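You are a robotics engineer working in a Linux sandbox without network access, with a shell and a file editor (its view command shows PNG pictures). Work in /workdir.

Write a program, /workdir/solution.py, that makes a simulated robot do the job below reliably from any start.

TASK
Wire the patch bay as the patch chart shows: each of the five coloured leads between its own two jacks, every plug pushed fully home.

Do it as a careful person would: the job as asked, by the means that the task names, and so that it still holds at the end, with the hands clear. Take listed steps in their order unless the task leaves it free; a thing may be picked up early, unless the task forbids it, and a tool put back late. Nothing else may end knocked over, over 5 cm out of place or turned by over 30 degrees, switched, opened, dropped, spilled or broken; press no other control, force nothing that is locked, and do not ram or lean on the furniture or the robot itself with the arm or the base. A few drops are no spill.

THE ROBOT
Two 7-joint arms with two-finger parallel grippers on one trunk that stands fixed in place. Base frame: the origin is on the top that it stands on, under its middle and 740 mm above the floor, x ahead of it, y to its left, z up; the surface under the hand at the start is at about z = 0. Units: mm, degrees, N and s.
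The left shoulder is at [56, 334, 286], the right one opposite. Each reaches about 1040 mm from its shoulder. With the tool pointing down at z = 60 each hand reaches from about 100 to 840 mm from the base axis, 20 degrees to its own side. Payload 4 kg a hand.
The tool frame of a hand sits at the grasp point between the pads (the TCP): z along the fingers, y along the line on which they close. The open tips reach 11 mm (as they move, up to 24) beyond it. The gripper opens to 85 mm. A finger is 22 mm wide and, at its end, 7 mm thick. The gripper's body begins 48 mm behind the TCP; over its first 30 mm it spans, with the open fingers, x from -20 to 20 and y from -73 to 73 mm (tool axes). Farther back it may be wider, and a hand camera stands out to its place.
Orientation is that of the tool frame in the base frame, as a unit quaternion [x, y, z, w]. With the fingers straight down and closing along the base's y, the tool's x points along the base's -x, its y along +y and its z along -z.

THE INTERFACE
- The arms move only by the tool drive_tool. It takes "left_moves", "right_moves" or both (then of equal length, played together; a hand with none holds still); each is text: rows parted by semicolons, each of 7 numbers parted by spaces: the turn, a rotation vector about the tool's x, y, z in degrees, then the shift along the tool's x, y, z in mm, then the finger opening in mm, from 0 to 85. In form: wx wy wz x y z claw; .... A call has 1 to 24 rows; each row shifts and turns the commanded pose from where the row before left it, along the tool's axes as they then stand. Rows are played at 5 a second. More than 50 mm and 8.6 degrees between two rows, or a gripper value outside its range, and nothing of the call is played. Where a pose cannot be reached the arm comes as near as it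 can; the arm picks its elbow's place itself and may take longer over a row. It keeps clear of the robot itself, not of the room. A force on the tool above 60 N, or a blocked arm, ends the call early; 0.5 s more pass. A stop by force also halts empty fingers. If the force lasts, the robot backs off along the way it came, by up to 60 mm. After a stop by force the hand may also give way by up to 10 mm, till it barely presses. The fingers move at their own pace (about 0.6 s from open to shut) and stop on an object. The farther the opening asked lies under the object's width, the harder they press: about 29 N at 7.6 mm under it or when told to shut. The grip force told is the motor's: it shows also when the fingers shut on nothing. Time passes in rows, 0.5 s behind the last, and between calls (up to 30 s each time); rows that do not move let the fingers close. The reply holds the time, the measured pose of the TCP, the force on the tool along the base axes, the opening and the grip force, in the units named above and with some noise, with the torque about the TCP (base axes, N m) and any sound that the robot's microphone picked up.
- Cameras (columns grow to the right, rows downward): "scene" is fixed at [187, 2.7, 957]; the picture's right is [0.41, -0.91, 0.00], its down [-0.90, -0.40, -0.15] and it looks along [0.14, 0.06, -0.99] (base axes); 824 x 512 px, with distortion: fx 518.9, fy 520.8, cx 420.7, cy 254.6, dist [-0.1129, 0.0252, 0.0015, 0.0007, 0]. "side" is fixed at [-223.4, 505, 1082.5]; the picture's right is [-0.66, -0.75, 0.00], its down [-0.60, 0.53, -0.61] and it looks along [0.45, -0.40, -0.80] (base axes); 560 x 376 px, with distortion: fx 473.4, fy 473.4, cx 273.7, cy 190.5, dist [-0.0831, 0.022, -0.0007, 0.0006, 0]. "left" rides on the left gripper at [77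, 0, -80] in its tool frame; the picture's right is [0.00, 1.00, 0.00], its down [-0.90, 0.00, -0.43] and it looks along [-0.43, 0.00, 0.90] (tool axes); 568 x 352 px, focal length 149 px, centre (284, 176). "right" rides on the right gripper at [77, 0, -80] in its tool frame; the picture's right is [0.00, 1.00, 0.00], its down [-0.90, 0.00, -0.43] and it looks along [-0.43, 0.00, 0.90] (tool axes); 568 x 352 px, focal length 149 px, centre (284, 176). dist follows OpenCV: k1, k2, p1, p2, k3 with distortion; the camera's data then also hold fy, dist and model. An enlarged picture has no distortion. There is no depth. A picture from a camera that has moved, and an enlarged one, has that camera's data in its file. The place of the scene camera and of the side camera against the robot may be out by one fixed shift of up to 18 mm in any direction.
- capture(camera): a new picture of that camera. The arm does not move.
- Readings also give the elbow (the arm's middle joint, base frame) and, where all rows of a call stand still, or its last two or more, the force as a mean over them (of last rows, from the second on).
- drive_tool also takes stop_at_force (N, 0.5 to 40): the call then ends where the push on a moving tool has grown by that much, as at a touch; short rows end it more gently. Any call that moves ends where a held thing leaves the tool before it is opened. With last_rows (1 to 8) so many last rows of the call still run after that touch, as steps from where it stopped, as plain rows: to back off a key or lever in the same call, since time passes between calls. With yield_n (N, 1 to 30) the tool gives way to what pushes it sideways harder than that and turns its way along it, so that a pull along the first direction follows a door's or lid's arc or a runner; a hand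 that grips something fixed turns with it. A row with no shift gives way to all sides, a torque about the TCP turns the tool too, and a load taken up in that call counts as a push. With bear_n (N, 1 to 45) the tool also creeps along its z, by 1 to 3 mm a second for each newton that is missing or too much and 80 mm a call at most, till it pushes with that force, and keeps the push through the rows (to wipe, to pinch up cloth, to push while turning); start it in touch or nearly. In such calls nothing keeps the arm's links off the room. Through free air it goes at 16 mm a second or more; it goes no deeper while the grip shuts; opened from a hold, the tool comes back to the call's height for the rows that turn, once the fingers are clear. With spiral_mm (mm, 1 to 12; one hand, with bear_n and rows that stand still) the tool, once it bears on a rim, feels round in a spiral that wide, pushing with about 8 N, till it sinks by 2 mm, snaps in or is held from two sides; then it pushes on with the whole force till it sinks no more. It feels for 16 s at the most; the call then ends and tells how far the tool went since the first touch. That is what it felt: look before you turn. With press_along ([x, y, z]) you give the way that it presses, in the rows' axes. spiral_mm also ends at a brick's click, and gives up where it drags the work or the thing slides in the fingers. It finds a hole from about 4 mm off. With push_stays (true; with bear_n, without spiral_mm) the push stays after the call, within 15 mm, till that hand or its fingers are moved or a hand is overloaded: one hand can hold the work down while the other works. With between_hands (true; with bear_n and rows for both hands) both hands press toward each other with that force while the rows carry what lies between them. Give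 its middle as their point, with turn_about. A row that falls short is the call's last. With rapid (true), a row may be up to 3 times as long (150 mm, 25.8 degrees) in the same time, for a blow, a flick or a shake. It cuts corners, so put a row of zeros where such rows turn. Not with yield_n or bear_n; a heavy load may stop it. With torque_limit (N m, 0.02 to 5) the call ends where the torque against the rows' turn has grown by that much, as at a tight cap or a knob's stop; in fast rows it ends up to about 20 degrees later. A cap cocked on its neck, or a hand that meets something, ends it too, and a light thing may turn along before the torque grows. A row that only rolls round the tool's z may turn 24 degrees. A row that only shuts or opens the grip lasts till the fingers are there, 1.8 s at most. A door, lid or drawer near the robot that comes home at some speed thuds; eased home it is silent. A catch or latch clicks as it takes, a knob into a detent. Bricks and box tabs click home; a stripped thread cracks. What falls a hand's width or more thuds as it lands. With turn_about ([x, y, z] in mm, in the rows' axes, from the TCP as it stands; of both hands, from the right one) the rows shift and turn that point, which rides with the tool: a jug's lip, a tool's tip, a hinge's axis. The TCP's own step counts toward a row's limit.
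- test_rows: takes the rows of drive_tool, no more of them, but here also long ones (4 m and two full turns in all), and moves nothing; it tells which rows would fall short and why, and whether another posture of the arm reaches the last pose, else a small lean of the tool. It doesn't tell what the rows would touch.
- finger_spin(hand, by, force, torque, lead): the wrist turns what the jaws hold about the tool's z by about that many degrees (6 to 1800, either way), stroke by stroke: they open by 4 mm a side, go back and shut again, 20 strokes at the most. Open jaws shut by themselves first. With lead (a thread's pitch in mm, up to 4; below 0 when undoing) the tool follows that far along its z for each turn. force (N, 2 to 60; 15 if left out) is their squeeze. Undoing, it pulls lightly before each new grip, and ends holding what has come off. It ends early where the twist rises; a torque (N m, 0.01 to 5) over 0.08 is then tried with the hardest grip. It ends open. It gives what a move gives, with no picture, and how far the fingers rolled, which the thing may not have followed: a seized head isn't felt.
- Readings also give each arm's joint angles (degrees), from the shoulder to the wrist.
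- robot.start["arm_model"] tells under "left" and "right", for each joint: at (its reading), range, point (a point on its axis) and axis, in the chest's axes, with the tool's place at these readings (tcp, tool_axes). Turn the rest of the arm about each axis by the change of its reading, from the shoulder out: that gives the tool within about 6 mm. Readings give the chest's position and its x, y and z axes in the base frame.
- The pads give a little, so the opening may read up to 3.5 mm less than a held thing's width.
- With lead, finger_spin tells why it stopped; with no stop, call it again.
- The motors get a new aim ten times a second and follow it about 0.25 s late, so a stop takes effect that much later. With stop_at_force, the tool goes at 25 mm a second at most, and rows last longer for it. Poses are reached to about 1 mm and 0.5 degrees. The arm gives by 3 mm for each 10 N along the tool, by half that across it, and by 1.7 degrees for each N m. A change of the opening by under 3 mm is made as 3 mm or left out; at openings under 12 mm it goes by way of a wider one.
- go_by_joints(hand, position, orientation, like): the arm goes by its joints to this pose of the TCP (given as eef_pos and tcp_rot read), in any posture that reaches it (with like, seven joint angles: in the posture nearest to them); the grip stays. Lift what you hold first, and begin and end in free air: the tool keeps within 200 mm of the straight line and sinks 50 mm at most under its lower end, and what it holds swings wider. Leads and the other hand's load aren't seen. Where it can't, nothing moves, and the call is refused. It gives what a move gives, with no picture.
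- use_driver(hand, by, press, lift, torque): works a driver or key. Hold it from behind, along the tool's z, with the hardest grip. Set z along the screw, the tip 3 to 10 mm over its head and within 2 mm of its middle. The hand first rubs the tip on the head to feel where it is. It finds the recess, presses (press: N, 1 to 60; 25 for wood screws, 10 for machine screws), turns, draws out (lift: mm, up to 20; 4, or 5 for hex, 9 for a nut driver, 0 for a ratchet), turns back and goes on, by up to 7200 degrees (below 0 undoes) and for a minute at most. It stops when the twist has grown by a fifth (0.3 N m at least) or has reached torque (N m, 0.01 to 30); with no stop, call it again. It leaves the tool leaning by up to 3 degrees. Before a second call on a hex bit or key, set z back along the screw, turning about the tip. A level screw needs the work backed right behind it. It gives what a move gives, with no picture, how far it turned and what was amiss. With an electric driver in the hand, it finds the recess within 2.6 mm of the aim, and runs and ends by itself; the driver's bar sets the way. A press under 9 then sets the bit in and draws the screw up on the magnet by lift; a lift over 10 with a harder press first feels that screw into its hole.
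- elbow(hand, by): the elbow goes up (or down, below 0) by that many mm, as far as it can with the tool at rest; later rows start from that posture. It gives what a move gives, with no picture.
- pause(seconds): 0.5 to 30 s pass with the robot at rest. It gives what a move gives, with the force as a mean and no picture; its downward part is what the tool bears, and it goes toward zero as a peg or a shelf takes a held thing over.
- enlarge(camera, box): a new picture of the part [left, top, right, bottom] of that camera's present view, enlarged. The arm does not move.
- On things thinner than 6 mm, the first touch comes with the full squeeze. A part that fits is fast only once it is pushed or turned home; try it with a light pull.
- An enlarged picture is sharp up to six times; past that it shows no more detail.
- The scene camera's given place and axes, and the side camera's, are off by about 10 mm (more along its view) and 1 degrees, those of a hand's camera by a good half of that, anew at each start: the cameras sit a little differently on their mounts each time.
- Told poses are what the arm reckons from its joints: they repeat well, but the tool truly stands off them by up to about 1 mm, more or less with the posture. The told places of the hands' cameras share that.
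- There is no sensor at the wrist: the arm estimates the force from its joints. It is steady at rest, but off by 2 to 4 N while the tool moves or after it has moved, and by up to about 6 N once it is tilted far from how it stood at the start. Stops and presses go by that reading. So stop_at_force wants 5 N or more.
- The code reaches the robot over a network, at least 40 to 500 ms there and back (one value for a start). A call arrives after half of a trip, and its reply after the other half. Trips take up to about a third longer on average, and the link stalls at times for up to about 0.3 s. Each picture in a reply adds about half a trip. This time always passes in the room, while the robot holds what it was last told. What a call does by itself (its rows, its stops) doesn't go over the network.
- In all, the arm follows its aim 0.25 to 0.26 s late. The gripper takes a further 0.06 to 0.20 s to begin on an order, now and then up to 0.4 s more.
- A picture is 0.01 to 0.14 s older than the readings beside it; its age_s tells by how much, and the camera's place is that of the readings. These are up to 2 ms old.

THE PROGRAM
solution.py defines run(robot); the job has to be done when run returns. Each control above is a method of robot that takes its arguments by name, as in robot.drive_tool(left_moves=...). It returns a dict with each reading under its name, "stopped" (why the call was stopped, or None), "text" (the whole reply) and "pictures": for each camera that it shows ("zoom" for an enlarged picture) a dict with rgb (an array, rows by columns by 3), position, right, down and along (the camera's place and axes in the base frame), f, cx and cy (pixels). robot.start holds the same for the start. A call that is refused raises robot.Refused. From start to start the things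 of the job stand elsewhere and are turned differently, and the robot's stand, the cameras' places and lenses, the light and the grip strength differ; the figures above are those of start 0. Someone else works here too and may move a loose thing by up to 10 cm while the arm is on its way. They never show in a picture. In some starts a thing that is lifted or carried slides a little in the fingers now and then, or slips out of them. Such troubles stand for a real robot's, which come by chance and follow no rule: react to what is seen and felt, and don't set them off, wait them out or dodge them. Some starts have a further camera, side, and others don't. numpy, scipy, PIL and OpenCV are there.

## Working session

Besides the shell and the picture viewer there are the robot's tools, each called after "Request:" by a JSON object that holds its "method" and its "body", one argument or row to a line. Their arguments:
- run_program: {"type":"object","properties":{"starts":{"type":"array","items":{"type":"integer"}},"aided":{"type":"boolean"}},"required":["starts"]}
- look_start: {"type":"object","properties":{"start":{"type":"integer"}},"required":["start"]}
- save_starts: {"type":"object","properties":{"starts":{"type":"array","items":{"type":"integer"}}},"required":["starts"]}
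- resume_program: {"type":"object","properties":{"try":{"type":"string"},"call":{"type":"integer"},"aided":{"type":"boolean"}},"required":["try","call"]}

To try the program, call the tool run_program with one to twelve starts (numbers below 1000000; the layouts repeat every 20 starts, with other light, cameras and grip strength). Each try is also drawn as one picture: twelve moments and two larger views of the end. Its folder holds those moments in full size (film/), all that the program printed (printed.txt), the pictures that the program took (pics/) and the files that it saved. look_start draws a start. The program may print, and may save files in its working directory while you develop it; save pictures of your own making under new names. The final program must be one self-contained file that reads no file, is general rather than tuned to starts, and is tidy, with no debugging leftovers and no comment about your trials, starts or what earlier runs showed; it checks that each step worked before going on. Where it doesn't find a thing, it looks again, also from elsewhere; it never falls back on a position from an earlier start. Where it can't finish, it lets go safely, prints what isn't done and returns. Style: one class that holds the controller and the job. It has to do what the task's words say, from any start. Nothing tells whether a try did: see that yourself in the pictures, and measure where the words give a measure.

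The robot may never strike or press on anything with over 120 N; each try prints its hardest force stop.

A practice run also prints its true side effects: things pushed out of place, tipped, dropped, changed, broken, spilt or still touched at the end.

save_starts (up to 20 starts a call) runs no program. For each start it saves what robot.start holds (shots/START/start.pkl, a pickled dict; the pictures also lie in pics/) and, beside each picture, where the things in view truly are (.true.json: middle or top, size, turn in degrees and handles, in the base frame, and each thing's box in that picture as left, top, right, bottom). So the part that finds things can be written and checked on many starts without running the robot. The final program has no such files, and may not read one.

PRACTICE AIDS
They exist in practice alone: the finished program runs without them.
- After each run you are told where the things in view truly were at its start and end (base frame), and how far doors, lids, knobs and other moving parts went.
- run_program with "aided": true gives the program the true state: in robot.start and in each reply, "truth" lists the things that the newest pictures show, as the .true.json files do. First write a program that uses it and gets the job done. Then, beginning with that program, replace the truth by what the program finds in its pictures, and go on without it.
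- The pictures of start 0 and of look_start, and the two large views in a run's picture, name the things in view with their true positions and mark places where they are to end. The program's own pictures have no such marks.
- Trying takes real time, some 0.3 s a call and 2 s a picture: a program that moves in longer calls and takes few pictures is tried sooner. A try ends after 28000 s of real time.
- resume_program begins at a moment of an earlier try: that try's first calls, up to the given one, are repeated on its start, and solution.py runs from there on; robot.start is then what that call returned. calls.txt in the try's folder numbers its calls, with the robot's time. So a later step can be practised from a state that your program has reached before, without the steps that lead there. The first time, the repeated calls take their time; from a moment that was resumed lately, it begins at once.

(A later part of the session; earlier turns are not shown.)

```bash
cd /workdir; wc -l src/*.py; cat src/a_head.py
```

```text
   316 src/a_head.py
   270 src/b_arm.py
    93 src/c_move.py
   278 src/d_see.py
   315 src/e_plugs.py
   247 src/f_plan.py
   473 src/g_job.py
   145 src/z_dev.py
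    27 src/z_test1.py
  2164 total
"""Wire a patch bay as its chart shows.

One hand lifts a lead by a plug and the other catches that plug's twin as it
hangs. Both hold them at a slant, stand them upright and push them into their
jacks in turn. The hand cameras find the bay, the chart and the plugs, and every
move is tried on a model of the arms and the desk before it is made.

Lengths are in mm. A "stance" is a pose of the tool as six numbers: x, y, z,
heading (the side that the camera is on), lean (about that heading) and slant
(of the fingers toward that heading), the angles in degrees.
"""
from itertools import islice, permutations, product

import cv2
import numpy as np
from scipy.optimize import least_squares, linear_sum_assignment
from scipy.spatial.transform import Rotation

HANDS = ("left", "right")
OWN_SIDE = {"left": 70.0, "right": -70.0}       # the heading in which each arm works most freely
UP = np.array([0.0, 0.0, 1.0])
TOOL_DOWN = np.diag([1.0, -1.0, -1.0])
CAMERA_AT = np.array([77.0, 0.0, -80.0])

# The bay, in its own frame: origin in the middle of its top, y toward the outputs.
BAY_HALF = np.array([137.0, 67.0])
BAY_TOP = 53.0
MAP_STEP = 0.5
JACKS = np.array([[39.0 * (col - 2.5), 24.0 * row, 0.0] for row in (1, -1) for col in range(6)])

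# The chart, in its own frame: origin in the middle of its front foot, y toward its back.
CHART_LEAN = np.radians(26.5)
CHART_HALF_WIDTH, CHART_TOP = 210.0, 265.0
WALL_BEHIND, WALL_ASKEW = 163.0, 0.12       # the least room to the wall, and how much of it a mm sideways may cost
CHART_PANEL_AT, CHART_PANEL_HALF = 197.0, np.array([127.0, 68.0])
CHART_DOTS = JACKS[:, :2] * 1.025

# A plug, along its axis from the middle of its barrel.
BARREL_RADIUS, PIN_RADIUS = 7.0, 3.175
BOOT_END, BOOT_MIDDLE, BARREL_HALF, PIN_TIP = -28.0, -22.5, 18.0, 48.0
PIN_LENGTH = PIN_TIP - BARREL_HALF
HANG = np.array([64.0, 0.0, 293.0])         # from a hanging plug to the tool that holds its twin upright
HANG_PER_TILT = np.array([-0.2, 0.0, 0.62])  # what each degree of that twin's tilt adds to it


def plug_outline():
    """Points of a plug's outline: along its axis, across, off toward its rim, weight and slope of each.

    Rows of the first kind lie on its sides, the others on the far half or the near half of a rim.
    """
    profile = [*((t, BARREL_RADIUS, 1.0, 0.0) for t in np.linspace(-16, 16, 9)),
               *((t, PIN_RADIUS, 0.8, 0.0) for t in (21, 25, 29, 33, 37, 41, 43, 45)),
               *((t, 3.3 + 0.16 * (t + 26), 0.5, 0.16) for t in (-26, -23.5, -21)),
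               (46.7, 2.75, 1.5, -0.9), (47.4, 2.1, 1.5, -1.1)]
    sides = [(t, s * r, 0.0, weight, s * slope) for s in (-1, 1) for t, r, weight, slope in profile]
    outer, near = ([(t, s * u, np.sqrt(r * r - u * u), weight, 0.0) for s in (-1, 1) for t, r, u, weight in rims] for rims in (
        ((18, 7, 4.3, 1), (18, 7, 5.6, 1), (-18, 6.6, 5.4, 1), (48, 1.5, 0.3, 1.5), (48, 1.5, 0.9, 1.5)),
        ((18, 7, 0.8, 1), (18, 7, 2.3, 1), (-18, 4.6, 0.8, 1), (-18, 4.6, 2.6, 1), (-28, 3, 0.5, 1.5), (-28, 3, 1.5, 1.5))))
    return np.array(sides + outer + near), np.repeat([0, 1, 2], [len(sides), len(outer), len(near)])


OUTLINE, OUTLINE_KIND = plug_outline()

# Colours as log(R/G) and log(B/G), counted from those of the bay's grey top.
HUES = {"green": (-0.66, -0.52), "blue": (-0.38, 0.58), "white": (0.01, -0.04),
        "red": (0.95, -0.1), "yellow": (0.2, -1.1)}

PAD_HALF, PAD_END = 11.0, 23.5
AHEAD = 5.0         # how far the middle of a held barrel is ahead of the pads' contact
GAP = 23.0          # finger opening round a plug
WIDE_GAP = 40.0     # finger opening round a hanging plug
SAFE_Z = 260.0      # tool height for travel, over the cords of the finished leads
WAIT_AWAY = 150.0   # how far from the jack of its twin a held plug waits its turn
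TETHER = 300.0      # how far a hand that holds a plug may be from that plug's twin
HOVER = 82.0        # a held pin's height over the bay while it is lined up

# Angles between the fingers and a plug, each with a cost; from 90 on it has to be caught anew for its jack.
GRASP_ANGLES = ((45.0, 0.0), (55.0, 0.4), (35.0, 0.8), (66.0, 1.5), (90.0, 5.0), (110.0, 5.5), (135.0, 6.0))
CATCH_ANGLES, CATCH_DEPTH = ((45.0, 0.0), (35.0, 0.6), (55.0, 0.8)), 9.0
# Ways to hold a lead up: the turn from the heading in which the hand goes on, the slant and a cost.
HANGERS = ((0, -45.0, 0.0), (0, -10.0, 0.4), (-40, -45.0, 0.7), (40, -45.0, 0.7), (-80, -45.0, 1.5), (80, -45.0, 1.5))
# The ways to tug at a cord under the bay: the turn from straight out, and the rise.
TUGS = ((0, 60.0), (35, 60.0), (20, 85.0), (55, 65.0), (0, 75.0))
# The tries at a jack: where the pin feels for its mouth, toward the camera and sideways, and from
# which side, counted from the bay's nearer edge, it first sweeps cords away.
TRIES = (([(0, 0), (-3, 0), (3, 0)], None), ([(0, 0), (-5.5, 0), (0, 3), (0, -3), (5.5, 0)], 0),
         ([(0, 0), (-3, 0), (3, 0)], 60), ([(0, 0), (-3, 2.5), (-3, -2.5), (3, 2.5), (3, -2.5)], -60),
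         ([(0, 0), (-3, 0), (3, 0)], 180))


def mirrored(balls, axis):
    balls = np.array(balls, float)
    other = balls.copy()
    other[:, axis] *= -1
    return np.vstack([balls, other])


# The hand as balls (x, y, z, radius) in the tool frame, the fingers' ends first.
HAND_BALLS = np.vstack([
    mirrored(mirrored([[6.5, 14.5, 19, 4.5], [6, 15.5, 9, 6], [6, 16.5, -3, 7], [6, 17.5, -14, 7]], 0), 1),
    mirrored(mirrored([[6, 30.5, -24, 9], [11, 18, -26, 10], [6, 43, -42, 11], [6, 55, -64, 13],
                       [10, 16, -48, 12], [6, 40, -76, 13]], 0), 1),
    mirrored([[-43, 8, -86, 16], [-43, 8, -112, 16], [60, 28, -135, 29]], 1),
    [[79, 0, -94, 26], [52, 0, -112, 18], [55, 0, -150, 30], [0, 0, -105, 43], [0, 0, -140, 45],
     [0, 0, -180, 45], [0, 0, -220, 48], [0, 0, -265, 56], [0, 0, -310, 58]]])
FINGER_BALLS = 16
WRIST_OVERBENT = np.radians(-20.0)      # from beyond this the wrist can't swing back with the hand pointing down
ARM_RADII = np.array([60.0, 78.0, 62.0, 54.0, 60.0])    # upper arm, elbow, forearm twice and wrist


def other_than(hand):
    return HANDS[hand == "left"]


def unit(v):
    return v / np.linalg.norm(v, axis=-1, keepdims=True)


def level(heading):
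    """The level unit vector of a heading."""
    angle = np.radians(heading)
    return np.stack([np.cos(angle), np.sin(angle), np.zeros_like(angle)], -1)


def heading_of(v):
    return np.degrees(np.arctan2(v[..., 1], v[..., 0]))


def wrap(angle):
    return (angle + 180.0) % 360.0 - 180.0


def turned(heading):
    """The axes, as columns, of a level frame with this heading."""
    x = level(np.asarray(heading, float))
    return np.stack([x, np.cross(UP, x), np.broadcast_to(UP, x.shape)], -1)


def axes_of(stance):
    angles = np.asarray(stance, float)[..., 3:] * [1, 1, -1]
    matrix = Rotation.from_euler("ZXY", angles.reshape(-1, 3), degrees=True).as_matrix()
    return matrix.reshape(angles.shape + (3,)) @ TOOL_DOWN


def stance_of(place, axes):
    turn = axes @ TOOL_DOWN
    angles = [np.arctan2(-turn[..., 0, 1], turn[..., 1, 1]), np.arcsin(np.clip(turn[..., 2, 1], -1, 1)),
              np.arctan2(turn[..., 2, 0], turn[..., 2, 2])]
    return np.concatenate([place, np.degrees(np.stack(angles, -1))], -1)


def stance_with(point, place, heading, slant, lean=0.0):
    """The stance that puts a point of the tool frame at a place."""
    stance = np.r_[0.0, 0.0, 0.0, heading, lean, slant]
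    stance[:3] = place - axes_of(stance) @ point
    return stance


def shifted(stance, shift):
    return stance + np.r_[shift, 0.0, 0.0, 0.0]


def raised(stance, height):
    return shifted(stance, UP * max(height - stance[2], 0.0))


def backed(stance, far):
    """A stance drawn back as nearly upward as the plane of the pads allows."""
    closing = axes_of(stance)[:, 1]
    return shifted(stance, far * unit(UP - closing[2] * closing))


def drawn_back(stance, far):
    """A stance drawn back along the fingers."""
    return shifted(stance, -far * axes_of(stance)[:, 2])


def side_steps(stance, sweep):
    """Two stances for a pair of pictures, to the left and right of one."""
    return [shifted(stance, axes_of(stance)[:, 1] * sweep * side) for side in (-0.5, 0.5)]


def in_rows(stances, step=45.0, turn=7.5):
    """Cuts the straight ways between stances into steps that fit a row each."""
    rows = [stances[0]]
    for a, b in zip(stances, stances[1:]):
        count = max(np.linalg.norm(b[:3] - a[:3]) / step, np.linalg.norm(b[3:] - a[3:]) / turn)
        if count > 1e-6:
            rows.extend(np.linspace(a, b, int(np.ceil(count)) + 1)[1:])
    return np.array(rows)


def to_segment(points, a, b):
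    along = np.clip((points - a) @ (b - a) / ((b - a) @ (b - a)), 0.0, 1.0)
    return np.linalg.norm(points - a - along[..., None] * (b - a), axis=-1)


def project(picture, points):
    ray = points - picture["position"]
    depth = np.maximum(ray @ picture["along"], 1.0)
    x, y = ray @ picture["right"] / depth, ray @ picture["down"] / depth
    if "dist" in picture:
        r2 = np.minimum(x * x + y * y, 1.5)
        gain = 1 + picture["dist"][0] * r2 + picture["dist"][1] * r2 * r2
        x, y = x * gain, y * gain
    return np.stack([picture["cx"] + picture["f"] * x,
                     picture["cy"] + picture.get("fy", picture["f"]) * y], -1)


def ray_of(picture, pixel):
    x, y = (np.asarray(pixel) - [picture["cx"], picture["cy"]]).T / picture["f"]
    return unit(picture["along"] + np.multiply.outer(x, picture["right"]) + np.multiply.outer(y, picture["down"]))


def sample(picture, image, points, how=cv2.INTER_LINEAR):
    """An image's values where the points lie in it; 0 outside it."""
    pixels = project(picture, points).astype(np.float32)
    values = cv2.remap(image, pixels.reshape(-1, *pixels.shape[-2:]), None, how)
    return values.reshape(points.shape[:-1] + image.shape[2:])


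def grid(half, step):
    """Points of the plane z = 0 round its origin, as rows by columns by 3."""
    x, y = np.meshgrid(*(np.arange(-round(h / step), round(h / step) + 1) * step for h in half))
    return np.stack([x, y, np.zeros_like(x)], -1)


def log_grey(picture):
    return np.log(picture["rgb"].astype(np.float32).mean(2) + 8)


def log_hue(rgb, cast=(0.0, 0.0)):
    """log(R/G) and log(B/G) less a camera's cast, and the log of the brightest channel."""
    log = np.log(rgb.astype(np.float32) + 8)
    return log[..., 0] - log[..., 1] - cast[0], log[..., 2] - log[..., 1] - cast[1], log.max(-1)


def hold_way(hold):
    """The way that the pin points in the tool frame.

    A hold is the barrel's place there, the pin's angle from the fingers and its skew toward one pad.
    """
    angle, skew = np.radians(hold[..., 3]), np.radians(hold[..., 4])
    return np.stack([np.sin(angle) * np.cos(skew), np.sin(skew), np.cos(angle) * np.cos(skew)], -1)


def held_point(hold, along=0.0):
    """A point of a held plug's axis in the tool frame."""
    return hold[..., :3] + along * hold_way(hold)


def hold_for(angle, depth=6.0):
    """The hold with the plug at this angle and its axis this deep in the pads."""
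    way = hold_way(np.array([0.0, 0.0, 0.0, angle, 0.0]))
    down = np.array([-way[2], 0.0, way[0]])
    line = (abs(down[0]) * PAD_HALF + down[2] * PAD_END - depth) * down + np.outer(np.arange(-40, 40, 0.1), way)
    on_pad = line[(np.abs(line[:, 0]) <= PAD_HALF) & (line[:, 2] <= PAD_END)]
    return np.r_[on_pad.mean(0) + AHEAD * way, angle, 0.0]


def firm(hold):
    """Whether a hold has the pin pointing well ahead and enough of the barrel between the pads to push it."""
    barrel = held_point(hold, np.arange(-BARREL_HALF, BARREL_HALF)[:, None])
    between = (np.abs(barrel[:, 0]) <= PAD_HALF) & (barrel[:, 2] <= PAD_END)
    lowest = np.max(np.array([[PAD_HALF, 0, PAD_END], [-PAD_HALF, 0, PAD_END]]) @ hold_way(hold))
    return 20 < hold[3] < 76 and between.sum() >= 4 and held_point(hold, BARREL_HALF) @ hold_way(hold) > lowest + 4


def fine_detail(grey, blur):
    """What is left of a top view without its shading and glare; 0 where it shows nothing."""
    seen = cv2.erode((grey > 0).astype(np.float32), np.ones((5, 5)))
    smooth = cv2.GaussianBlur(grey * seen, (0, 0), blur) / (cv2.GaussianBlur(seen, (0, 0), blur) + 1e-6)
    return np.tanh((grey - smooth) / 0.25) * seen


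def pin_way(plugs):
    """The way that the pin points, for plugs given as x, y, z, heading and rise."""
    rise = np.radians(plugs[..., 4:5])
    return level(plugs[..., 3]) * np.cos(rise) + UP * np.sin(rise)


def plug_points(plugs, along):
    """Points of the plugs' axes, this far from the middle of the barrel toward the pin."""
    return plugs[..., None, :3] + pin_way(plugs)[..., None, :] * np.array(along, float)[:, None]


def ramp(x, low, high):
    return np.clip((x - low) / (high - low), 0.0, 1.0)


class PatchBayJob:
    """The controller and the job."""

    def __init__(self, robot):
        self.robot = robot
        self.readings = robot.start
        self.random = np.random.default_rng(0)
        chest, axes = np.array(robot.start["chest position"]), np.array(robot.start["chest axes"])
        self.models = {hand: self.arm_model(robot.start["arm_model"][hand], chest, axes) for hand in HANDS}
        self.openings = dict.fromkeys(HANDS, 85.0)
        self.parked = set()
        self.heard = set()      # "snap" and "pop": a plug went home, or left it
        self.active = None      # the hand at work
        self.casts = {}         # hand: its camera's colour cast
        self.print_map = None   # the fine detail of the bay's top
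        self.mounts = {}        # hand: how its camera truly sits against its told place
        self.bay = None         # x, y, heading
        self.chart = None       # x, y, heading
        self.wiring = {}        # colour: its two jacks
        self.seated = {}        # jack: colour
        self.proud = {}         # jack: how far the plug in it is from home
        self.desk = []          # points known to lie on the desk
        self.anchor = None      # where the twin of the active hand's plug is held or seated
        self.setbacks = []      # stances in which a grasp or an insertion failed
        self.loose = {colour: [] for colour in HUES}         # colour: its loose plugs as last seen
```

```bash
cd /workdir; cat src/b_arm.py src/c_move.py
```

```text
    # ------------------------------------------------------------ arm model

    @staticmethod
    def arm_model(told, chest, axes):
        spins = unit(np.array(told["axis"]) @ axes)
        return {"at": np.radians(told["at"]), "range": np.radians(told["range"]),
                "points": chest + np.array(told["point"]) @ axes, "spins": spins,
                "skews": np.array([np.cross(np.eye(3), spin) for spin in spins]),
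                "tcp": chest + np.array(told["tcp"]) @ axes,
                "axes": Rotation.from_matrix((np.array(told["tool_axes"]) @ axes).T).as_matrix()}

    def forward(self, hand, joints):
        """Tool place and axes, joint places and joint axes for a batch of postures."""
        model = self.models[hand]
        turn, shift = np.tile(np.eye(3), (len(joints), 1, 1)), np.zeros((len(joints), 3))
        points, spins = [], []
        for angle, point, spin, skew in zip((joints - model["at"]).T, model["points"], model["spins"], model["skews"]):
            points.append(turn @ point + shift)
            spins.append(turn @ spin)
            angle = angle[:, None, None]
            turn = turn @ (np.eye(3) + np.sin(angle) * skew + (1 - np.cos(angle)) * (skew @ skew))
            shift = points[-1] - turn @ point
        return turn @ model["tcp"] + shift, turn @ model["axes"], np.stack(points, 1), np.stack(spins, 1)

    def step_toward(self, hand, joints, stances):
        """One least-squares step of a batch of postures, as the arm takes it, and how far off they were."""
        place, axes, points, spins = self.forward(hand, joints)
        twist = Rotation.from_matrix(axes_of(stances) @ axes.transpose(0, 2, 1)).as_rotvec()
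        error = np.hstack([(stances[:, :3] - place) / 1000, twist])
        motion = np.concatenate([np.cross(spins, place[:, None] - points) / 1000, spins], 2)
        low, high = self.models[hand]["range"].T
        free = np.ones(joints.shape)
        for _ in range(2):
            weighted = motion * free[..., None]
            system = motion.transpose(0, 2, 1) @ weighted + 1e-4 * np.eye(6)
            change = np.clip((weighted @ np.linalg.solve(system, error[..., None]))[..., 0], -0.5, 0.5)
            free[(joints + change < low) | (joints + change > high)] = 1e-4
        return np.clip(joints + change, low, high), np.linalg.norm(error * [1000, 1000, 1000, 200, 200, 200], axis=1)

    def posture(self, hand):
        return np.radians(self.readings[hand + "_joint angles"])

    def tool(self, hand):
        axes = Rotation.from_quat(self.readings[hand + "_tcp_rot"]).as_matrix()
        return np.array(self.readings[hand + "_eef_pos"], float), axes

    def stance(self, hand, near=0.0):
        """The hand's stance, with its heading within half a turn of the one given."""
        stance = stance_of(*self.tool(hand))
        stance[3] = near + wrap(stance[3] - near)
        return stance

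    # ------------------------------------------------------------ clearances

    def on_bay(self, points):
        return np.r_[self.bay[:2], BAY_TOP] + points @ turned(self.bay[2]).T

    def in_bay(self, points):
        return (points - np.r_[self.bay[:2], BAY_TOP]) @ turned(self.bay[2])

    def room_distance(self, points):
        """How far points are from the bay, its plugs, the chart and the wall behind the chart."""
        local = self.in_bay(points)
        out = np.concatenate([np.abs(local[..., :2]) - BAY_HALF, local[..., 2:]], -1)
        distance = np.linalg.norm(np.maximum(out, 0), axis=-1) + np.minimum(out.max(-1), 0)
        over = np.maximum(local[..., 2] - (BARREL_HALF - BOOT_END), 0) ** 2
        for jack in self.seated:
            aside = (local[..., 0] - JACKS[jack, 0]) ** 2 + (local[..., 1] - JACKS[jack, 1]) ** 2
            distance = np.minimum(distance, np.sqrt(aside + over) - BARREL_RADIUS)
        return np.minimum(distance, self.chart_distance(points) + 3 - 11 * ramp(points[..., 2], 60, 160))

    def chart_distance(self, points):
        """How far points are from the chart and from the wall behind it."""
        x, y, z = np.moveaxis((points - np.r_[self.chart[:2], 0]) @ turned(self.chart[2]), -1, 0)
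        ahead = z * np.sin(CHART_LEAN) - y * np.cos(CHART_LEAN)
        chart = np.maximum(np.maximum(np.abs(x) - CHART_HALF_WIDTH, z - CHART_TOP), ahead)
        wall = WALL_BEHIND - WALL_ASKEW * np.maximum(np.abs(x) - CHART_HALF_WIDTH, 0) - y
        return np.minimum(chart, wall)

    def body_distance(self, hand, points):
        """How far points are from the mast, the arms' feet and the other arm, unless that is yet to be parked."""
        other = other_than(hand)
        rods = [([-100, 0, 80], [45, 0, 80], 42), ([0, 0, 0], [0, 0, 60], 48), ([0, 0, 100], [-200, 0, 950], 30)]
        for model in self.models.values():
            rods.append((model["points"][1] * [1, 1, 0], model["points"][1], 55))
        if other != self.active:
            tool, _, joints, _ = self.forward(other, self.posture(other)[None])
            chain = [*joints[0, [1, 3, 5]], tool[0]]
            rods += [(a, b, 75) for a, b in zip(chain, chain[1:])]
        return np.min([to_segment(points, np.array(a, float), np.array(b, float)) - r for a, b, r in rods], 0)

    def hand_clearance(self, hand, places, axes):
        """The least room round the hand in each pose, or slack of its lead; the fingers' ends may touch the desk."""
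        points = places[..., None, :] + HAND_BALLS[:, :3] @ np.swapaxes(axes, -1, -2)
        distance = self.room_distance(points)
        rest = points[..., FINGER_BALLS:, :]
        shoulder = self.models[hand]["points"][1]
        distance[..., FINGER_BALLS:] = np.min([distance[..., FINGER_BALLS:], rest[..., 2], self.body_distance(hand, rest),
                                               to_segment(rest, shoulder, shoulder + 300 * UP) - 65], 0)
        room = (distance - HAND_BALLS[:, 3]).min(-1)
        if self.anchor is None or not self.holds_plug(hand):
            return room
        return np.minimum(room, TETHER - np.linalg.norm(places - self.anchor, axis=-1))

    def loops(self):
        """For each finished lead, the ends of a line round which its cord is apt to be."""
        return [self.on_bay(JACKS[jacks] + 95 * UP) for jacks in self.wiring.values() if set(jacks) <= set(self.seated)]

    def loop_cost(self, stances):
        """How deep the hand's body is among the cords of the finished leads, in each stance."""
        points = stances[:, None, :3] + HAND_BALLS[-12:, :3] @ axes_of(stances).transpose(0, 2, 1)
        aparts = [(to_segment(points, *loop) - HAND_BALLS[-12:, 3]).min(1) for loop in self.loops()]
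        return sum((0.8 * ramp(apart, 70, -30) for apart in aparts), np.zeros(len(stances)))

    def setback_cost(self, stances):
        """How often something has failed near each stance, counting double where the hand was turned alike."""
        cost = np.zeros(len(stances))
        for failed in self.setbacks:
            alike = np.linalg.norm(wrap(stances[:, 3:] - failed[3:]), axis=1) < 25
            cost += ramp(np.linalg.norm(stances[:, :3] - failed[:3], axis=1), 45, 30) * (1 + alike)
        return cost

    def arm_clearance(self, hand, joints):
        """The least room round the elbow and forearm in each posture."""
        points = self.forward(hand, joints)[2]
        points = np.stack([(points[:, 1] + 2 * points[:, 3]) / 3, points[:, 3],
                           (points[:, 3] + points[:, 4]) / 2, points[:, 4], points[:, 5]], 1)
        distance = np.min([self.room_distance(points), self.body_distance(hand, points), points[..., 2]], 0)
        return (distance - ARM_RADII).min(1)

    # ------------------------------------------------------------ planning

    def strain_of(self, hand, joints, room):
        """How near each posture is to the joints' limits, to straight or overbent joints and to the things round it."""
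        angles = np.degrees(joints)
        low, high = np.degrees(self.models[hand]["range"].T)
        slack = np.minimum(angles - low, high - angles)
        return (ramp(slack.min(1), 12, 0) + 2 * ramp(slack[:, [3, 5]].min(1), 8, 0) + 2 * ramp(room, 20, 0)
                + ramp(angles[:, 3], 40, 15) + ramp(angles[:, 5], 18, 3) + 2 * ramp(angles[:, [1, 5]].min(1), -12, -35))

    def follow(self, hand, joints, routes):
        """Plays routes on the model from these postures: each one's strain, inf where it fails, and last posture."""
        length = max(map(len, routes))
        routes = np.array([np.vstack([route, np.tile(route[-1], (length - len(route), 1))]) for route in routes])
        joints, strain = joints.copy(), np.zeros(len(routes))
        tightest = min(self.arm_clearance(hand, self.posture(hand)[None])[0] - 3, 0)
        overbent = np.minimum(joints[:, 5] - 0.1, WRIST_OVERBENT)
        for row in range(length):
            live = np.flatnonzero(np.isfinite(strain))
            if not len(live):
                break
            now = joints[live]
            for _ in range(3):
                now, error = self.step_toward(hand, now, routes[live, row])
            room = self.arm_clearance(hand, now)
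            jump = np.degrees(np.abs(now - joints[live]).max(1))
            cost = self.strain_of(hand, now, room) + ramp(jump, 14, 30)
            cost[(error > 1.5) | (room < tightest) | (jump > 30) | (now[:, 5] < overbent[live])] = np.inf
            joints[live], strain[live] = now, np.maximum(strain[live], cost)
        return strain, joints

    def postures_for(self, hand, stances):
        """For each stance, elbow-up postures with the elbow swung differently; NaN where there is none."""
        foot = self.models[hand]["points"][1]
        wrists = stances[:, :3] - 310 * axes_of(stances)[..., 2] - foot
        spin = self.models[hand]["spins"][0, 2]
        found = []
        for swing in (0, -35, 35, -70, 70):
            joints = np.tile(np.radians([0.0, 30, swing, 95, 0, 60, 0]), (len(stances), 1))
            place, _, points, _ = self.forward(hand, joints[:1])
            joints[:, 0] = np.radians(wrap(spin * (heading_of(wrists) - heading_of(points[0, 5] - foot))))
            place, axes, _, spins = self.forward(hand, joints)
            want = axes_of(stances)[..., 0]
            joints[:, 6] = np.clip(np.arctan2(np.sum(np.cross(axes[..., 0], want) * spins[:, 6], 1),
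                                              np.sum(axes[..., 0] * want, 1)), -3.0, 3.0)
            for _ in range(14):
                joints, error = self.step_toward(hand, joints, stances)
            joints[(error > 0.5) | (joints[:, 5] < WRIST_OVERBENT)] = np.nan
            found.append(joints)
        return np.stack(found, 1)

    def swing_is_clear(self, hand, start, end):
        """Whether the arm stays clear, and near the straight line, while its joints go from start to end.

        A hand that holds a lead has to keep pointing down, or the cord would fall over it.
        """
        joints = np.linspace(start, end, 25)
        places, axes, _, _ = self.forward(hand, joints)
        return (places[:, 2].min() > min(places[0, 2], places[-1, 2]) - 25
                and to_segment(places, places[0], places[-1] + 0.01).max() < 180
                and (axes[:, 2, 2].max() < -0.3 or not self.holds_plug(hand))
                and self.hand_clearance(hand, places, axes).min() > 0 and self.arm_clearance(hand, joints).min() > 0)

    def reachable(self, hand, choices, stance_in=lambda choice: choice["stance"]):
        """The choices whose stance the arm can take with room for its hand and elbow, each with the strain of it."""
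        if not choices:
            return []
        stances, places = np.unique([stance_in(choice) for choice in choices], axis=0, return_inverse=True)
        postures = self.postures_for(hand, stances).reshape(-1, 7)
        room = self.arm_clearance(hand, np.nan_to_num(postures))
        strains = np.where((room > 0) & np.isfinite(postures[:, 0]), self.strain_of(hand, postures, room), np.inf)
        strains = strains.reshape(len(stances), -1).min(1)
        strains[self.hand_clearance(hand, stances[:, :3], axes_of(stances)) < 0] = np.inf
        return [dict(choice, strain=strain) for choice, strain in zip(choices, strains[places.ravel()]) if strain < np.inf]

    def clear_batches(self, hand, options):
        """The cheapest of the options whose routes leave the hand room, some at a time."""
        clear = (option for option in sorted(options, key=lambda option: option["cost"])
                 if self.route_clearance(hand, option["route"]) >= 0)
        return islice(iter(lambda: list(islice(clear, 40)), []), 5)

    def choose(self, hand, options):
        """The cheapest option that the arm can play, with its "hand", "lead_in" and "swing" filled in; or None.

        An option has a cost and a route of stances. The hand rises, comes over the route's
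        beginning, either in a straight line or by a swing of its joints, and sinks to it. Stances
        for "later" have to be within reach from the route's end once the other arm has made room.
        """
        for batch in self.clear_batches(hand, options):
            for plan in sorted(self.ways_into(hand, batch), key=lambda plan: plan["cost"]):
                if plan["swing"] is None or self.swing_is_clear(hand, self.risen_posture(hand), plan["swing"]):
                    return plan
        return None

    def playable(self, hand, options):
        """The cheapest option whose route the hand can play from where it is; or None."""
        for batch in self.clear_batches(hand, options):
            routes = [in_rows([self.stance(hand, option["route"][0][3]), *option["route"]]) for option in batch]
            costs, _ = self.follow(hand, np.tile(self.posture(hand), (len(batch), 1)), routes)
            if np.isfinite(costs).any():
                return batch[np.argmin(costs + [option["cost"] for option in batch])]
        return None

    def ways_into(self, hand, options):
        """A plan for each way in which the arm can come to an option's route and play it."""
        here, posture = self.stance(hand), self.posture(hand)
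        tightest = min(self.route_clearance(hand, [here]) - 3, 0)
        tops = np.array([raised(option["route"][0], SAFE_Z) for option in options])
        trials = []
        for option, top, postures in zip(options, tops, self.postures_for(hand, tops)):
            for laps in (-360, 0, 360):
                start = np.r_[here[:3], top[3] + wrap(here[3] - top[3]) + laps, here[4:]]
                lead_in = [start, raised(start, SAFE_Z), top]
                if abs(start[3] - top[3]) < 300 and self.route_clearance(hand, lead_in) >= tightest:
                    trials.append((dict(option, lead_in=lead_in, swing=None), posture, len(in_rows(lead_in)) / 50))
            trials += [(dict(option, lead_in=[top], swing=joints), joints, 0.4 + np.abs(joints - posture).max() / 4)
                       for joints in postures if np.isfinite(joints).all()]
        if not trials:
            return []
        strains, ends = self.follow(hand, np.array([joints for _, joints, _ in trials]),
                                    [in_rows([*plan["lead_in"], *plan["route"]]) for plan, _, _ in trials])
        if "later" in options[0]:
            active, self.active = self.active, other_than(hand)
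            strains += self.follow(hand, ends, [in_rows([plan["route"][-1], *plan["later"]]) for plan, _, _ in trials])[0]
            self.active = active
        return [dict(plan, hand=hand, cost=plan["cost"] + effort + strain)
                for (plan, _, effort), strain in zip(trials, strains) if np.isfinite(strain)]

    def risen_posture(self, hand):
        joints = self.posture(hand)[None]
        here = self.stance(hand)
        for stance in in_rows([here, raised(here, SAFE_Z)]):
            for _ in range(2):
                joints, _ = self.step_toward(hand, joints, stance[None])
        return joints[0]

    def route_clearance(self, hand, route):
        rows = in_rows(route)
        return self.hand_clearance(hand, rows[:, :3], axes_of(rows)).min()

    # ------------------------------------------------------------ motion

    def ask(self, control, **arguments):
        """Calls one of the robot's controls and notes what its microphone picked up."""
        reply = getattr(self.robot, control)(**arguments)
        self.heard.update(sound for sound in ("snap", "pop") if sound in reply["text"])
        return reply

    def row_texts(self, hand, stances, step=45.0, turn=7.5):
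        """The rows that take the hand from where it is through the stances."""
        rows = in_rows([self.stance(hand, stances[0][3]), *stances], step, turn)
        axes = axes_of(rows)
        back = axes[:-1].transpose(0, 2, 1)
        turns = Rotation.from_matrix(back @ axes[1:]).as_rotvec(degrees=True) if len(rows) > 1 else []
        shifts = (back @ np.diff(rows[:, :3], axis=0)[..., None])[..., 0]
        return [" ".join(f"{x:.3f}" for x in (*w, *s, self.openings[hand])) for w, s in zip(turns, shifts)]

    def drive(self, hand, rows, **guard):
        """Plays rows; False if the robot stopped them early."""
        for first in range(0, len(rows), 24):
            self.readings = self.ask("drive_tool", **{hand + "_moves": ";".join(rows[first:first + 24])}, **guard)
            if self.readings["stopped"]:
                return False
        return True

    def move(self, hand, stances, step=45.0, turn=7.5, **guard):
        """Goes through the stances; False if the hand did not arrive."""
        if not self.drive(hand, self.row_texts(hand, stances, step, turn), **guard):
            return False
        miss = self.stance(hand, stances[-1][3]) - stances[-1]
        return np.linalg.norm(miss[:3]) < 5 and np.linalg.norm(miss[3:]) < 3

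    def play(self, hand, routes, costs, **how):
        """Goes along the cheapest of these routes that the arm can play; False if it can't, or did not arrive."""
        way = self.playable(hand, [{"route": route, "cost": cost} for route, cost in zip(routes, costs)])
        return bool(way) and self.move(hand, way["route"], **how)

    def set_fingers(self, hand, opening):
        self.openings[hand] = opening
        self.drive(hand, [f"0 0 0 0 0 0 {opening}"] * 2)

    def swing(self, hand, posture):
        """Takes the arm to a posture by its joints, in legs short enough for it to find its way; whether it did."""
        joints = np.linspace(self.posture(hand), posture, 25)
        places, axes, _, _ = self.forward(hand, joints)
        turn = Rotation.from_matrix(axes[1:] @ axes[:-1].transpose(0, 2, 1)).magnitude().sum()
        done, leg = 0, 24 // min(1 + int(np.degrees(turn) / 130), 4)
        while done < 24 and leg > 1:
            k = min(done + leg, 24)
            try:
                self.readings = self.ask("go_by_joints", hand=hand, position=places[k].tolist(),
                                         orientation=Rotation.from_matrix(axes[k]).as_quat().tolist(),
                                         like=np.degrees(joints[k]).tolist())
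            except self.robot.Refused:
                leg //= 2
                continue
            if self.readings["stopped"]:
                return False
            done = k
        return done == 24

    def begin(self, plan):
        """Brings the hand to the first stance of a chosen plan; whether it arrived."""
        hand = plan["hand"]
        self.parked.discard(hand)
        if plan["swing"] is not None:
            self.move(hand, [raised(self.stance(hand), SAFE_Z)])
            if not self.swing(hand, plan["swing"]):
                return False
        return self.move(hand, [*plan["lead_in"], plan["route"][0]])

    def park(self, hand):
        """Draws a hand up beside its own shoulder, on the side away from the other arm."""
        if hand in self.parked:
            return
        side = 1 if hand == "left" else -1
        foot = self.models[hand]["points"][1] * [1, 1, 0]
        heading = self.stance(hand)[3]
        options = []
        for bearing in side * np.arange(-60.0, 91.0, 15.0):
            for turn in (0, -60, 60, -120, 120, 180):
                stance = np.r_[foot + 260 * level(bearing) + 400 * UP, heading + turn, 0, 0]
                if self.route_clearance(hand, [stance]) > 40:
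                    options.append({"route": [stance], "cost": abs(bearing - 75 * side) / 20})
        plan = self.choose(hand, options)
        if plan and self.begin(plan):
            self.parked.add(hand)

    def take_turn(self, hand):
        """Clears the other arm out of this one's way."""
        self.active = other_than(hand)
        self.park(self.active)
        self.active = hand
```

```bash
cd /workdir; cat src/e_plugs.py
```

```text
    # ------------------------------------------------------------ the plugs

    @staticmethod
    def tint_map(picture, colour):
        """For each pixel, how much it has a lead's colour and how dark it is."""
        red, blue, light = log_hue(cv2.GaussianBlur(picture["rgb"], (0, 0), 0.7), picture["cast"])
        usual = np.percentile(light, 60)
        hue = np.array(HUES[colour])
        if colour == "white":
            tint = ramp(np.hypot(red - hue[0], blue - hue[1]), 0.24, 0.1) * ramp(light, usual - 0.45, usual - 0.1)
        else:
            along = (red * hue[0] + blue * hue[1]) / np.hypot(*hue)
            tint = ramp(along / np.hypot(*hue), 0.4, 0.68) * ramp(along / (np.hypot(red, blue) + 1e-6), 0.8, 0.92)
        return np.dstack([tint, ramp(light, usual - 0.25, usual - 0.8)]).astype(np.float32)

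    @staticmethod
    def plug_score(picture, tints, plugs):
        """How well each of a batch of plug poses fits a picture: about 1 for a true one, 0 for none."""
        middle, axis = plugs[:, :3], pin_way(plugs)
        sight = unit(middle - picture["position"])
        across = unit(np.cross(axis, sight) + 1e-9)
        away, lengthwise = np.cross(across, axis), np.cross(sight, across)
        facing = np.sign(np.sum(axis * sight, 1))[:, None]
        frame = np.stack([axis, across, -facing * away, lengthwise], 1)

        def side(sign, margins):
            return [(t, sign * (BARREL_RADIUS + m), 0, 0) for t in (-15, -9, -3, 3, 9, 15) for m in margins]

        def ends(margins):
            return [(t * BARREL_HALF, s * 5.0, t * 4.9, t * m) for t in (-1, 1) for s in (-1, 1) for m in margins]

        def mean_at(spots):
            return sample(picture, tints, middle[:, None] + np.array(spots, float) @ frame).mean(1)

        inner, outer = (-0.6, -2.0, -5.0), (0.6, 2.0, 4.5)
        inside, beyond = mean_at(side(-1, inner) + side(1, inner) + 2 * ends(inner)), mean_at(ends(outer))
        beside = np.sort([mean_at(side(sign, outer))[:, 0] for sign in (-1, 1)], 0)     # its twin may lie on one side
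        boot, pin = (mean_at([(t * end, 0, 0, 0) for t in (21, 23, 25)]) for end in (-1, 1))
        return inside[:, 0] - 0.5 * beyond[:, 0] - [0.4, 0.1] @ beside + 0.2 * (boot[:, 1] - pin[:, 1])

    @staticmethod
    def edge_map(picture, blur):
        """For each pixel, the products of the colour gradients, taken against the light round it: xx, xy and yy."""
        light = np.square(picture["rgb"].astype(np.float32) + 8)
        image, gain = cv2.GaussianBlur(light, (0, 0), blur), cv2.GaussianBlur(light, (0, 0), blur + 3) ** -0.75
        gx, gy = (cv2.Scharr(image, -1, *order) * gain * (blur / 128) for order in ((1, 0), (0, 1)))
        return np.dstack([(gx * gx).sum(2), (gx * gy).sum(2), (gy * gy).sum(2)])

    @staticmethod
    def edge_score(picture, edges, plugs):
        """How strong the edges are along the outline of each of a batch of plug poses."""
        middle, axis = plugs[:, None, :3], pin_way(plugs)[:, None]
        t, aside, off, weights, slope = OUTLINE.T
        centres = middle + t[:, None] * axis
        sight = unit(centres - picture["position"])
        across = unit(np.cross(axis, sight) + 1e-9)
        away = np.cross(across, axis)
        side = np.where(OUTLINE_KIND == 1, -np.sign(t * np.sum(axis * sight, -1)), -1.0)
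        points = centres + aside[:, None] * across + (side * off)[..., None] * away
        tangents = np.where(OUTLINE_KIND[:, None] == 0, axis + slope[:, None] * across, unit(
            off[:, None] * across - (side * aside)[..., None] * away))
        x, y = np.moveaxis(unit(project(picture, points + tangents) - project(picture, points) + 1e-9), -1, 0)
        xx, xy, yy = np.moveaxis(sample(picture, edges, points, cv2.INTER_CUBIC), -1, 0)
        normal = np.sqrt(np.maximum(y * y * xx - 2 * x * y * xy + x * x * yy, 0))
        along = np.sqrt(np.maximum(x * x * xx + 2 * x * y * xy + y * y * yy, 0))
        return np.log1p(np.maximum(normal - 0.7 * along, 0) / 0.25) @ weights / weights.sum()

    def floor_under(self, points):
        return BAY_TOP * np.all(np.abs(self.in_bay(points)[..., :2]) < BAY_HALF, -1)

    def barrel_rays(self, picture, tints):
        """Rays from the camera to the blobs of a colour that are as thick as a barrel."""
        barrel = picture["f"] * 2 * BARREL_RADIUS / picture["position"][2]
        blobs = cv2.GaussianBlur(tints[..., 0], (0, 0), barrel / 2.2) - cv2.GaussianBlur(tints[..., 0], (0, 0), 2 * barrel)
        size = int(1.5 * barrel) | 1
        rows, cols = np.nonzero((blobs == cv2.dilate(blobs, np.ones((size, size)))) & (blobs > 0.27))
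        best = np.argsort(-blobs[rows, cols])[:12]
        rays = ray_of(picture, np.column_stack([cols[best], rows[best]]))
        return rays[rays[:, 2] < -0.2]

    def plug_scorer(self, pictures, colour):
        """A function that scores plug poses in these pictures: by colour, or by blurred or sharp edges too."""
        tints = [self.tint_map(picture, colour) for picture in pictures]
        for picture in pictures:
            if "edges" not in picture:
                picture["edges"] = [self.edge_map(picture, blur) for blur in (2.2, 1.0)]

        def score(plugs, sharpness=None):
            fits = [self.plug_score(picture, tint, plugs) for picture, tint in zip(pictures, tints)]
            fit = (np.mean(fits, 0) + np.min(fits, 0)) / 2
            if sharpness is None:
                return fit
            edges = [self.edge_score(picture, picture["edges"][sharpness], plugs) for picture in pictures]
            return np.mean(edges, 0) + (1.0, 0.4)[sharpness] * fit

        return score, tints

    def find_plugs(self, pictures, colour):
        """The plugs of a colour that a pair of pictures shows, each with its score, the plainest first."""
        fit_of, tints = self.plug_scorer(pictures, colour)

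        def score(plugs, sharpness=None):
            ends = plug_points(plugs, (-BARREL_HALF, BARREL_HALF, PIN_TIP - 3))
            sunk = np.maximum([4.0, 4.0, 0.0] + self.floor_under(ends) * [1, 1, 0] - ends[..., 2], 0).max(1)
            return fit_of(plugs, sharpness) - 0.02 * sunk

        def polish(start):
            rough, _ = self.search(lambda plugs: score(plugs, 0), start, [1.5, 1.5, 2.5, 4, 9], rounds=6, count=100)
            return self.search(lambda plugs: score(plugs, 1), rough, [0.5, 0.5, 1, 1, 3], rounds=9, count=100)

        def rough_fit(origin, ray):
            """The best fit on or right beside a ray that is none of the plugs known so far."""
            trials = np.column_stack([origin + np.outer((heights - origin[2]) / ray[2], ray), headings, rises])
            flat = trials[(heights == heights[0]) & (rises == 0)]
            trials = np.vstack([trials, *(flat + [x, y, 0, 0, 0] for x, y, _ in grid((12, 12), 4).reshape(-1, 3))])
            for plug in known:
                trials = trials[np.linalg.norm(np.cross(trials[:, :3] - origin, unit(plug[:3] - origin)), axis=1) > 11]
            scores = score(trials) - 0.001 * np.abs(trials[:, 4]) if len(trials) else np.zeros(1)
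            best = (None, 0.0)
            for _ in range(4):
                if scores.max() > 0.35 and best[1] < 0.8:
                    start = trials[np.argmax(scores)]
                    best = max(best, self.search(score, start, [3, 3, 3, 8, 10], rounds=6, count=80), key=lambda pair: pair[1])
                    scores[np.abs(wrap(trials[:, 3] - start[3])) < 45] = 0.0
            return best

        def is_new(plug):
            return self.room_distance(plug[:3]) > -2 and all(
                to_segment(plug_points(plug, (-8, 0, 8)), *plug_points(other, (-45, BARREL_HALF))).min() > 10 for other in known)

        heights, headings, rises = (x.ravel() for x in np.meshgrid(
            np.r_[7.0, 14:130:8], np.arange(0, 360, 20.0), [0, -30, 30, -60, -85]))
        known = [self.seated_plug(jack) for jack in self.seated]
        found = []
        for picture, tint in zip(pictures, tints):
            for ray in self.barrel_rays(picture, tint):
                for _ in range(2):
                    plug, fit = rough_fit(picture["position"], ray)
                    if fit < 0.6 or not is_new(plug):
                        break
                    tilts = (0, -25, -50, -75) if plug[2] > 18 else (0,)
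                    plug, edges = max((polish(np.r_[plug[:3], plug[3] + turn, tilt]) for turn in (0, 180) for tilt in tilts),
                                      key=lambda pair: pair[1])
                    if is_new(plug):
                        known.append(plug)
                        found.append((plug, fit_of(plug[None])[0], edges))
        return sorted(found, key=lambda each: -each[1])

    @staticmethod
    def spot_map(picture, image, place, radius):
        """For each pixel of an image, how much it stands out as part of a spot of about this radius at a place."""
        size = radius * picture["f"] / ((place - picture["position"]) @ picture["along"])
        disc = cv2.getStructuringElement(cv2.MORPH_ELLIPSE, (int(4 * size) | 1,) * 2)
        return cv2.morphologyEx(cv2.GaussianBlur(image, (0, 0), size / 2.5), cv2.MORPH_TOPHAT, disc)

    def find_hanging(self, pictures, colour, near, reach, least):
        """The plug that a pair of pictures shows hanging pin down within reach of a place; or None.

        It is sought round the spots that both pictures show as dark as its boot or of its barrel's colour.
        """
        fit_of, tints = self.plug_scorer(pictures, colour)
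        boots = [self.spot_map(picture, -log_grey(picture), near, 3.8) for picture in pictures]
        barrels = [self.spot_map(picture, tint[..., 0], near, BARREL_RADIUS + 2) for picture, tint in zip(pictures, tints)]

        def in_both(images, points):
            return np.min([sample(picture, image, points) for picture, image in zip(pictures, images)], 0)

        def posed(trials):
            """Plug poses for places and tilts toward x and y."""
            return np.column_stack([trials[:, :3], heading_of(trials[:, 3:]), np.hypot(*trials[:, 3:].T) - 90])

        def score(trials, sharpness):
            dark = in_both(boots, plug_points(posed(trials), [BOOT_MIDDLE]))[:, 0]
            return fit_of(posed(trials), sharpness) + 0.3 * ramp(dark, 0.1, 0.6) - ramp(np.hypot(*trials[:, 3:].T), 45, 75)

        def polish(start):
            rough, _ = self.search(lambda trials: score(trials, 0), start, [2, 2, 3, 5, 5], rounds=6, count=100)
            return self.search(lambda trials: score(trials, 1), rough, [0.7, 0.7, 0.7, 2, 2], rounds=9, count=100)

        tilted = np.pad(grid((49, 49), 7).reshape(-1, 3)[:, :2], ((0, 0), (3, 0)))
        space = near + grid((reach, reach), 3).reshape(-1, 1, 3) + np.outer(np.arange(-0.7 * reach, reach, 3), UP)
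        starts = []
        for images, along, count in ((boots, BOOT_MIDDLE, 50), (barrels, 0.0, 30)):
            spots, marks = (space - along * UP).reshape(-1, 3), in_both(images, space - along * UP).ravel()
            for _ in range(count):
                spots, marks = spots[marks > 0.15], marks[marks > 0.15]
                if len(spots):
                    spot = spots[np.argmax(marks)]
                    trials = np.column_stack([spot - along * pin_way(posed(tilted)), tilted[:, 3:]])
                    scores = score(trials, 0)
                    starts.append((trials[np.argmax(scores)], scores.max()))
                    marks[np.linalg.norm(spots - spot, axis=1) < 7] = 0.0
        found = [polish(start) for start, _ in sorted(starts, key=lambda pair: -pair[1])[:6]]
        best, plainness = max(found, key=lambda pair: pair[1], default=(np.r_[near, 0, 0], 0.0))
        self.last_hang = (posed(best[None])[0], fit_of(posed(best[None]))[0], plainness, sorted(e for _, e in found))
        return posed(best[None])[0] if plainness > least else None

    def seated_plug(self, jack):
        return np.r_[self.on_bay(JACKS[jack]) + UP * (BARREL_HALF + self.proud.get(jack, 0.0)), 0.0, -90.0]

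    def open_jacks(self, colour):
        return [jack for jack in self.wiring[colour] if jack not in self.seated]

    def loose_plugs(self, pictures, colour):
        """The plugs of a colour that show plainly in a pair of pictures and are not seated."""
        plugs = [plug for plug, fit, edges in self.find_plugs(pictures, colour) if fit > 0.68 and fit + edges > 2.03]
        return [self.settled(plug, pictures) for plug in plugs[:len(self.open_jacks(colour))]]

    def settled(self, plug, pictures):
        """A plug that seems near the surface under it, moved along the line of sight to rest on that surface."""
        ends = plug_points(plug, (-BARREL_HALF, BARREL_HALF, PIN_TIP - 2))
        thickness = np.array([BARREL_RADIUS, BARREL_RADIUS, 0]) * np.cos(np.radians(plug[4])) + [0, 0, 2.5]
        gap = np.min(ends[:, 2] - thickness - self.floor_under(ends))
        sight = plug[:3] - np.mean([picture["position"] for picture in pictures], 0)
        if abs(gap) > np.linalg.norm(sight) / 70:
            return plug
        return np.r_[plug[:3] - gap * sight / min(sight[2], -0.5 * np.linalg.norm(sight)), plug[3:]]

    def take_pair(self, hand, route, target, radius):
        """Pictures of a target from each of two stances, or None if the hand doesn't get there."""
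        pictures = []
        for stance in route:
            if not self.move(hand, [stance]):
                return None
            pictures.append(self.photograph(hand, target, radius))
        return pictures

    def note_plugs(self, pictures, colours):
        """Brings what is known of the loose plugs of these colours up to date from a pair of pictures."""
        def in_view(plug):
            pixels = np.array([project(picture, plug[:3]) / picture["rgb"].shape[1::-1] for picture in pictures])
            return np.all((pixels > 0.08) & (pixels < 0.92))

        for colour in colours:
            seen = self.loose_plugs(pictures, colour)
            unseen = [old for old in self.loose[colour]
                      if not in_view(old) and all(np.linalg.norm(old[:3] - new[:3]) > 15 for new in seen)]
            self.loose[colour] = (seen + unseen)[:len(self.open_jacks(colour))]
            self.desk += [plug[:2] for plug in seen if plug[2] < 10]

    def survey(self, spot, variety=0.0):
        """Looks down on a spot of the desk and notes the bay and the loose plugs; False if no hand can."""
        target = np.r_[spot[:2], 0.0]
        for hand in (self.active, other_than(self.active)):
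            options = [dict(view, cost=view["cost"] + variety * self.random.random())
                       for view in self.views_of(hand, target, 360.0, sweep=90.0)]
            if hand != self.active:
                if not self.choose(hand, options):
                    break
                self.take_turn(hand)
            plan = self.choose(hand, options)
            pictures = plan and self.begin(plan) and self.take_pair(hand, plan["route"], target, 190.0)
            if pictures:
                if not self.track_bay(pictures[1], least=0.33):
                    self.look_for_bay(hand)
                self.note_plugs(pictures, [colour for colour in self.wiring if self.open_jacks(colour)])
                return True
        return False

    def search_desk(self, colours, count, enough, variety=0.0):
        """Surveys so many spots at most, until enough of the loose plugs of each of these colours are known."""
        spots = self.on_bay(np.array([[x, y, -BAY_TOP] for x, y in (
            (225, -40), (-225, -40), (40, 130), (0, -150), (0, 0), (-190, 110), (230, 110), (-180, -170), (180, -170),
            (380, -30), (-380, -30), (0, -280))], float))
        for spot in spots[:count]:
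            if all(len(self.loose[colour]) >= enough for colour in colours):
                return
            self.survey(spot, variety=variety)

    def rise_of(self, views, jack):
        """How far a jack's plug stands proud in these views of the bay, and how plainly it shows at all."""
        rises = np.arange(-3.0, PIN_LENGTH - 1)
        fits = [self.plug_score(picture, self.tint_map(picture, self.seated[jack]),
                                np.array([[*places[jack] + (BARREL_HALF + rise) * UP, 0.0, -90.0] for rise in rises]))
                for picture, places in views]
        fit = np.cbrt(np.mean(np.maximum(fits, 0) ** 3, 0))
        return rises[np.argmax(fit + 0.04 * (rises == 0))], fit.max()

    def measure_hold(self, hand, hold):
        """How the plug sits in the fingers now, if it was last known to sit in this hold; None if it doesn't show."""
        place, axes = self.tool(hand)
        picture = self.photograph(hand, place + np.array([held_point(hold, t) for t in (-26, 46)]) @ axes.T, 16.0)
        edges = [self.edge_map(picture, blur) for blur in (2.2, 1.0)]
        contact = held_point(hold, -AHEAD)

        def score(holds, sharpness):
            ways = hold_way(holds)
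            way = ways @ axes.T
            plugs = np.column_stack([place + holds[:, :3] @ axes.T, heading_of(way), np.degrees(np.arcsin(way[:, 2]))])
            moved = held_point(holds, -AHEAD) - contact
            along = np.sum(moved * ways, 1)
            changes = np.column_stack([np.linalg.norm((moved - along[:, None] * ways)[:, ::2], axis=1) / 0.8, along / 2.5,
                                       moved[:, 1] / 1.0, (holds[:, 3:] - hold[3:]) / 2.0])
            return self.edge_score(picture, edges[sharpness], plugs) - 0.025 * np.log1p(changes ** 2 / 3).sum(1)

        def moved_by(turn, slide):
            start = hold + [0, 0, 0, turn, 0]
            start[:3] = contact + (AHEAD + slide) * hold_way(start)
            return start

        def polish(start):
            return self.search(lambda holds: score(holds, 1), start, [0.7, 0.3, 0.7, 2, 0.7], rounds=10, count=120)

        starts = [moved_by(turn, slide) for turn in (-26, -13, 0, 13, 26, 40) for slide in (-6, -2, 2, 7, 12)]
        rough = [self.search(lambda holds: score(holds, 0), start, [1.5, 0.6, 1.5, 4, 1.5], rounds=4, count=64) for start in starts]
        rough.sort(key=lambda pair: -pair[1])
        found, fit = max((polish(start) for start, _ in rough[:6]), key=lambda pair: pair[1])
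        sight = unit(found[:3] - CAMERA_AT)
        found, fit = max([(found, fit)] + [polish(found + np.r_[deeper * sight, turn, 0])
                                           for deeper, turn in ((-6, 0), (-3, 0), (3, 0), (6, 0), (-2, -5), (2, 5))],
                         key=lambda pair: pair[1])
        self.last_hold = (found, 0, fit)
        return found if fit > 1.08 or (fit > 0.8 and np.linalg.norm((found - hold) / [6, 3, 6, 14, 6]) < 1) else None
```

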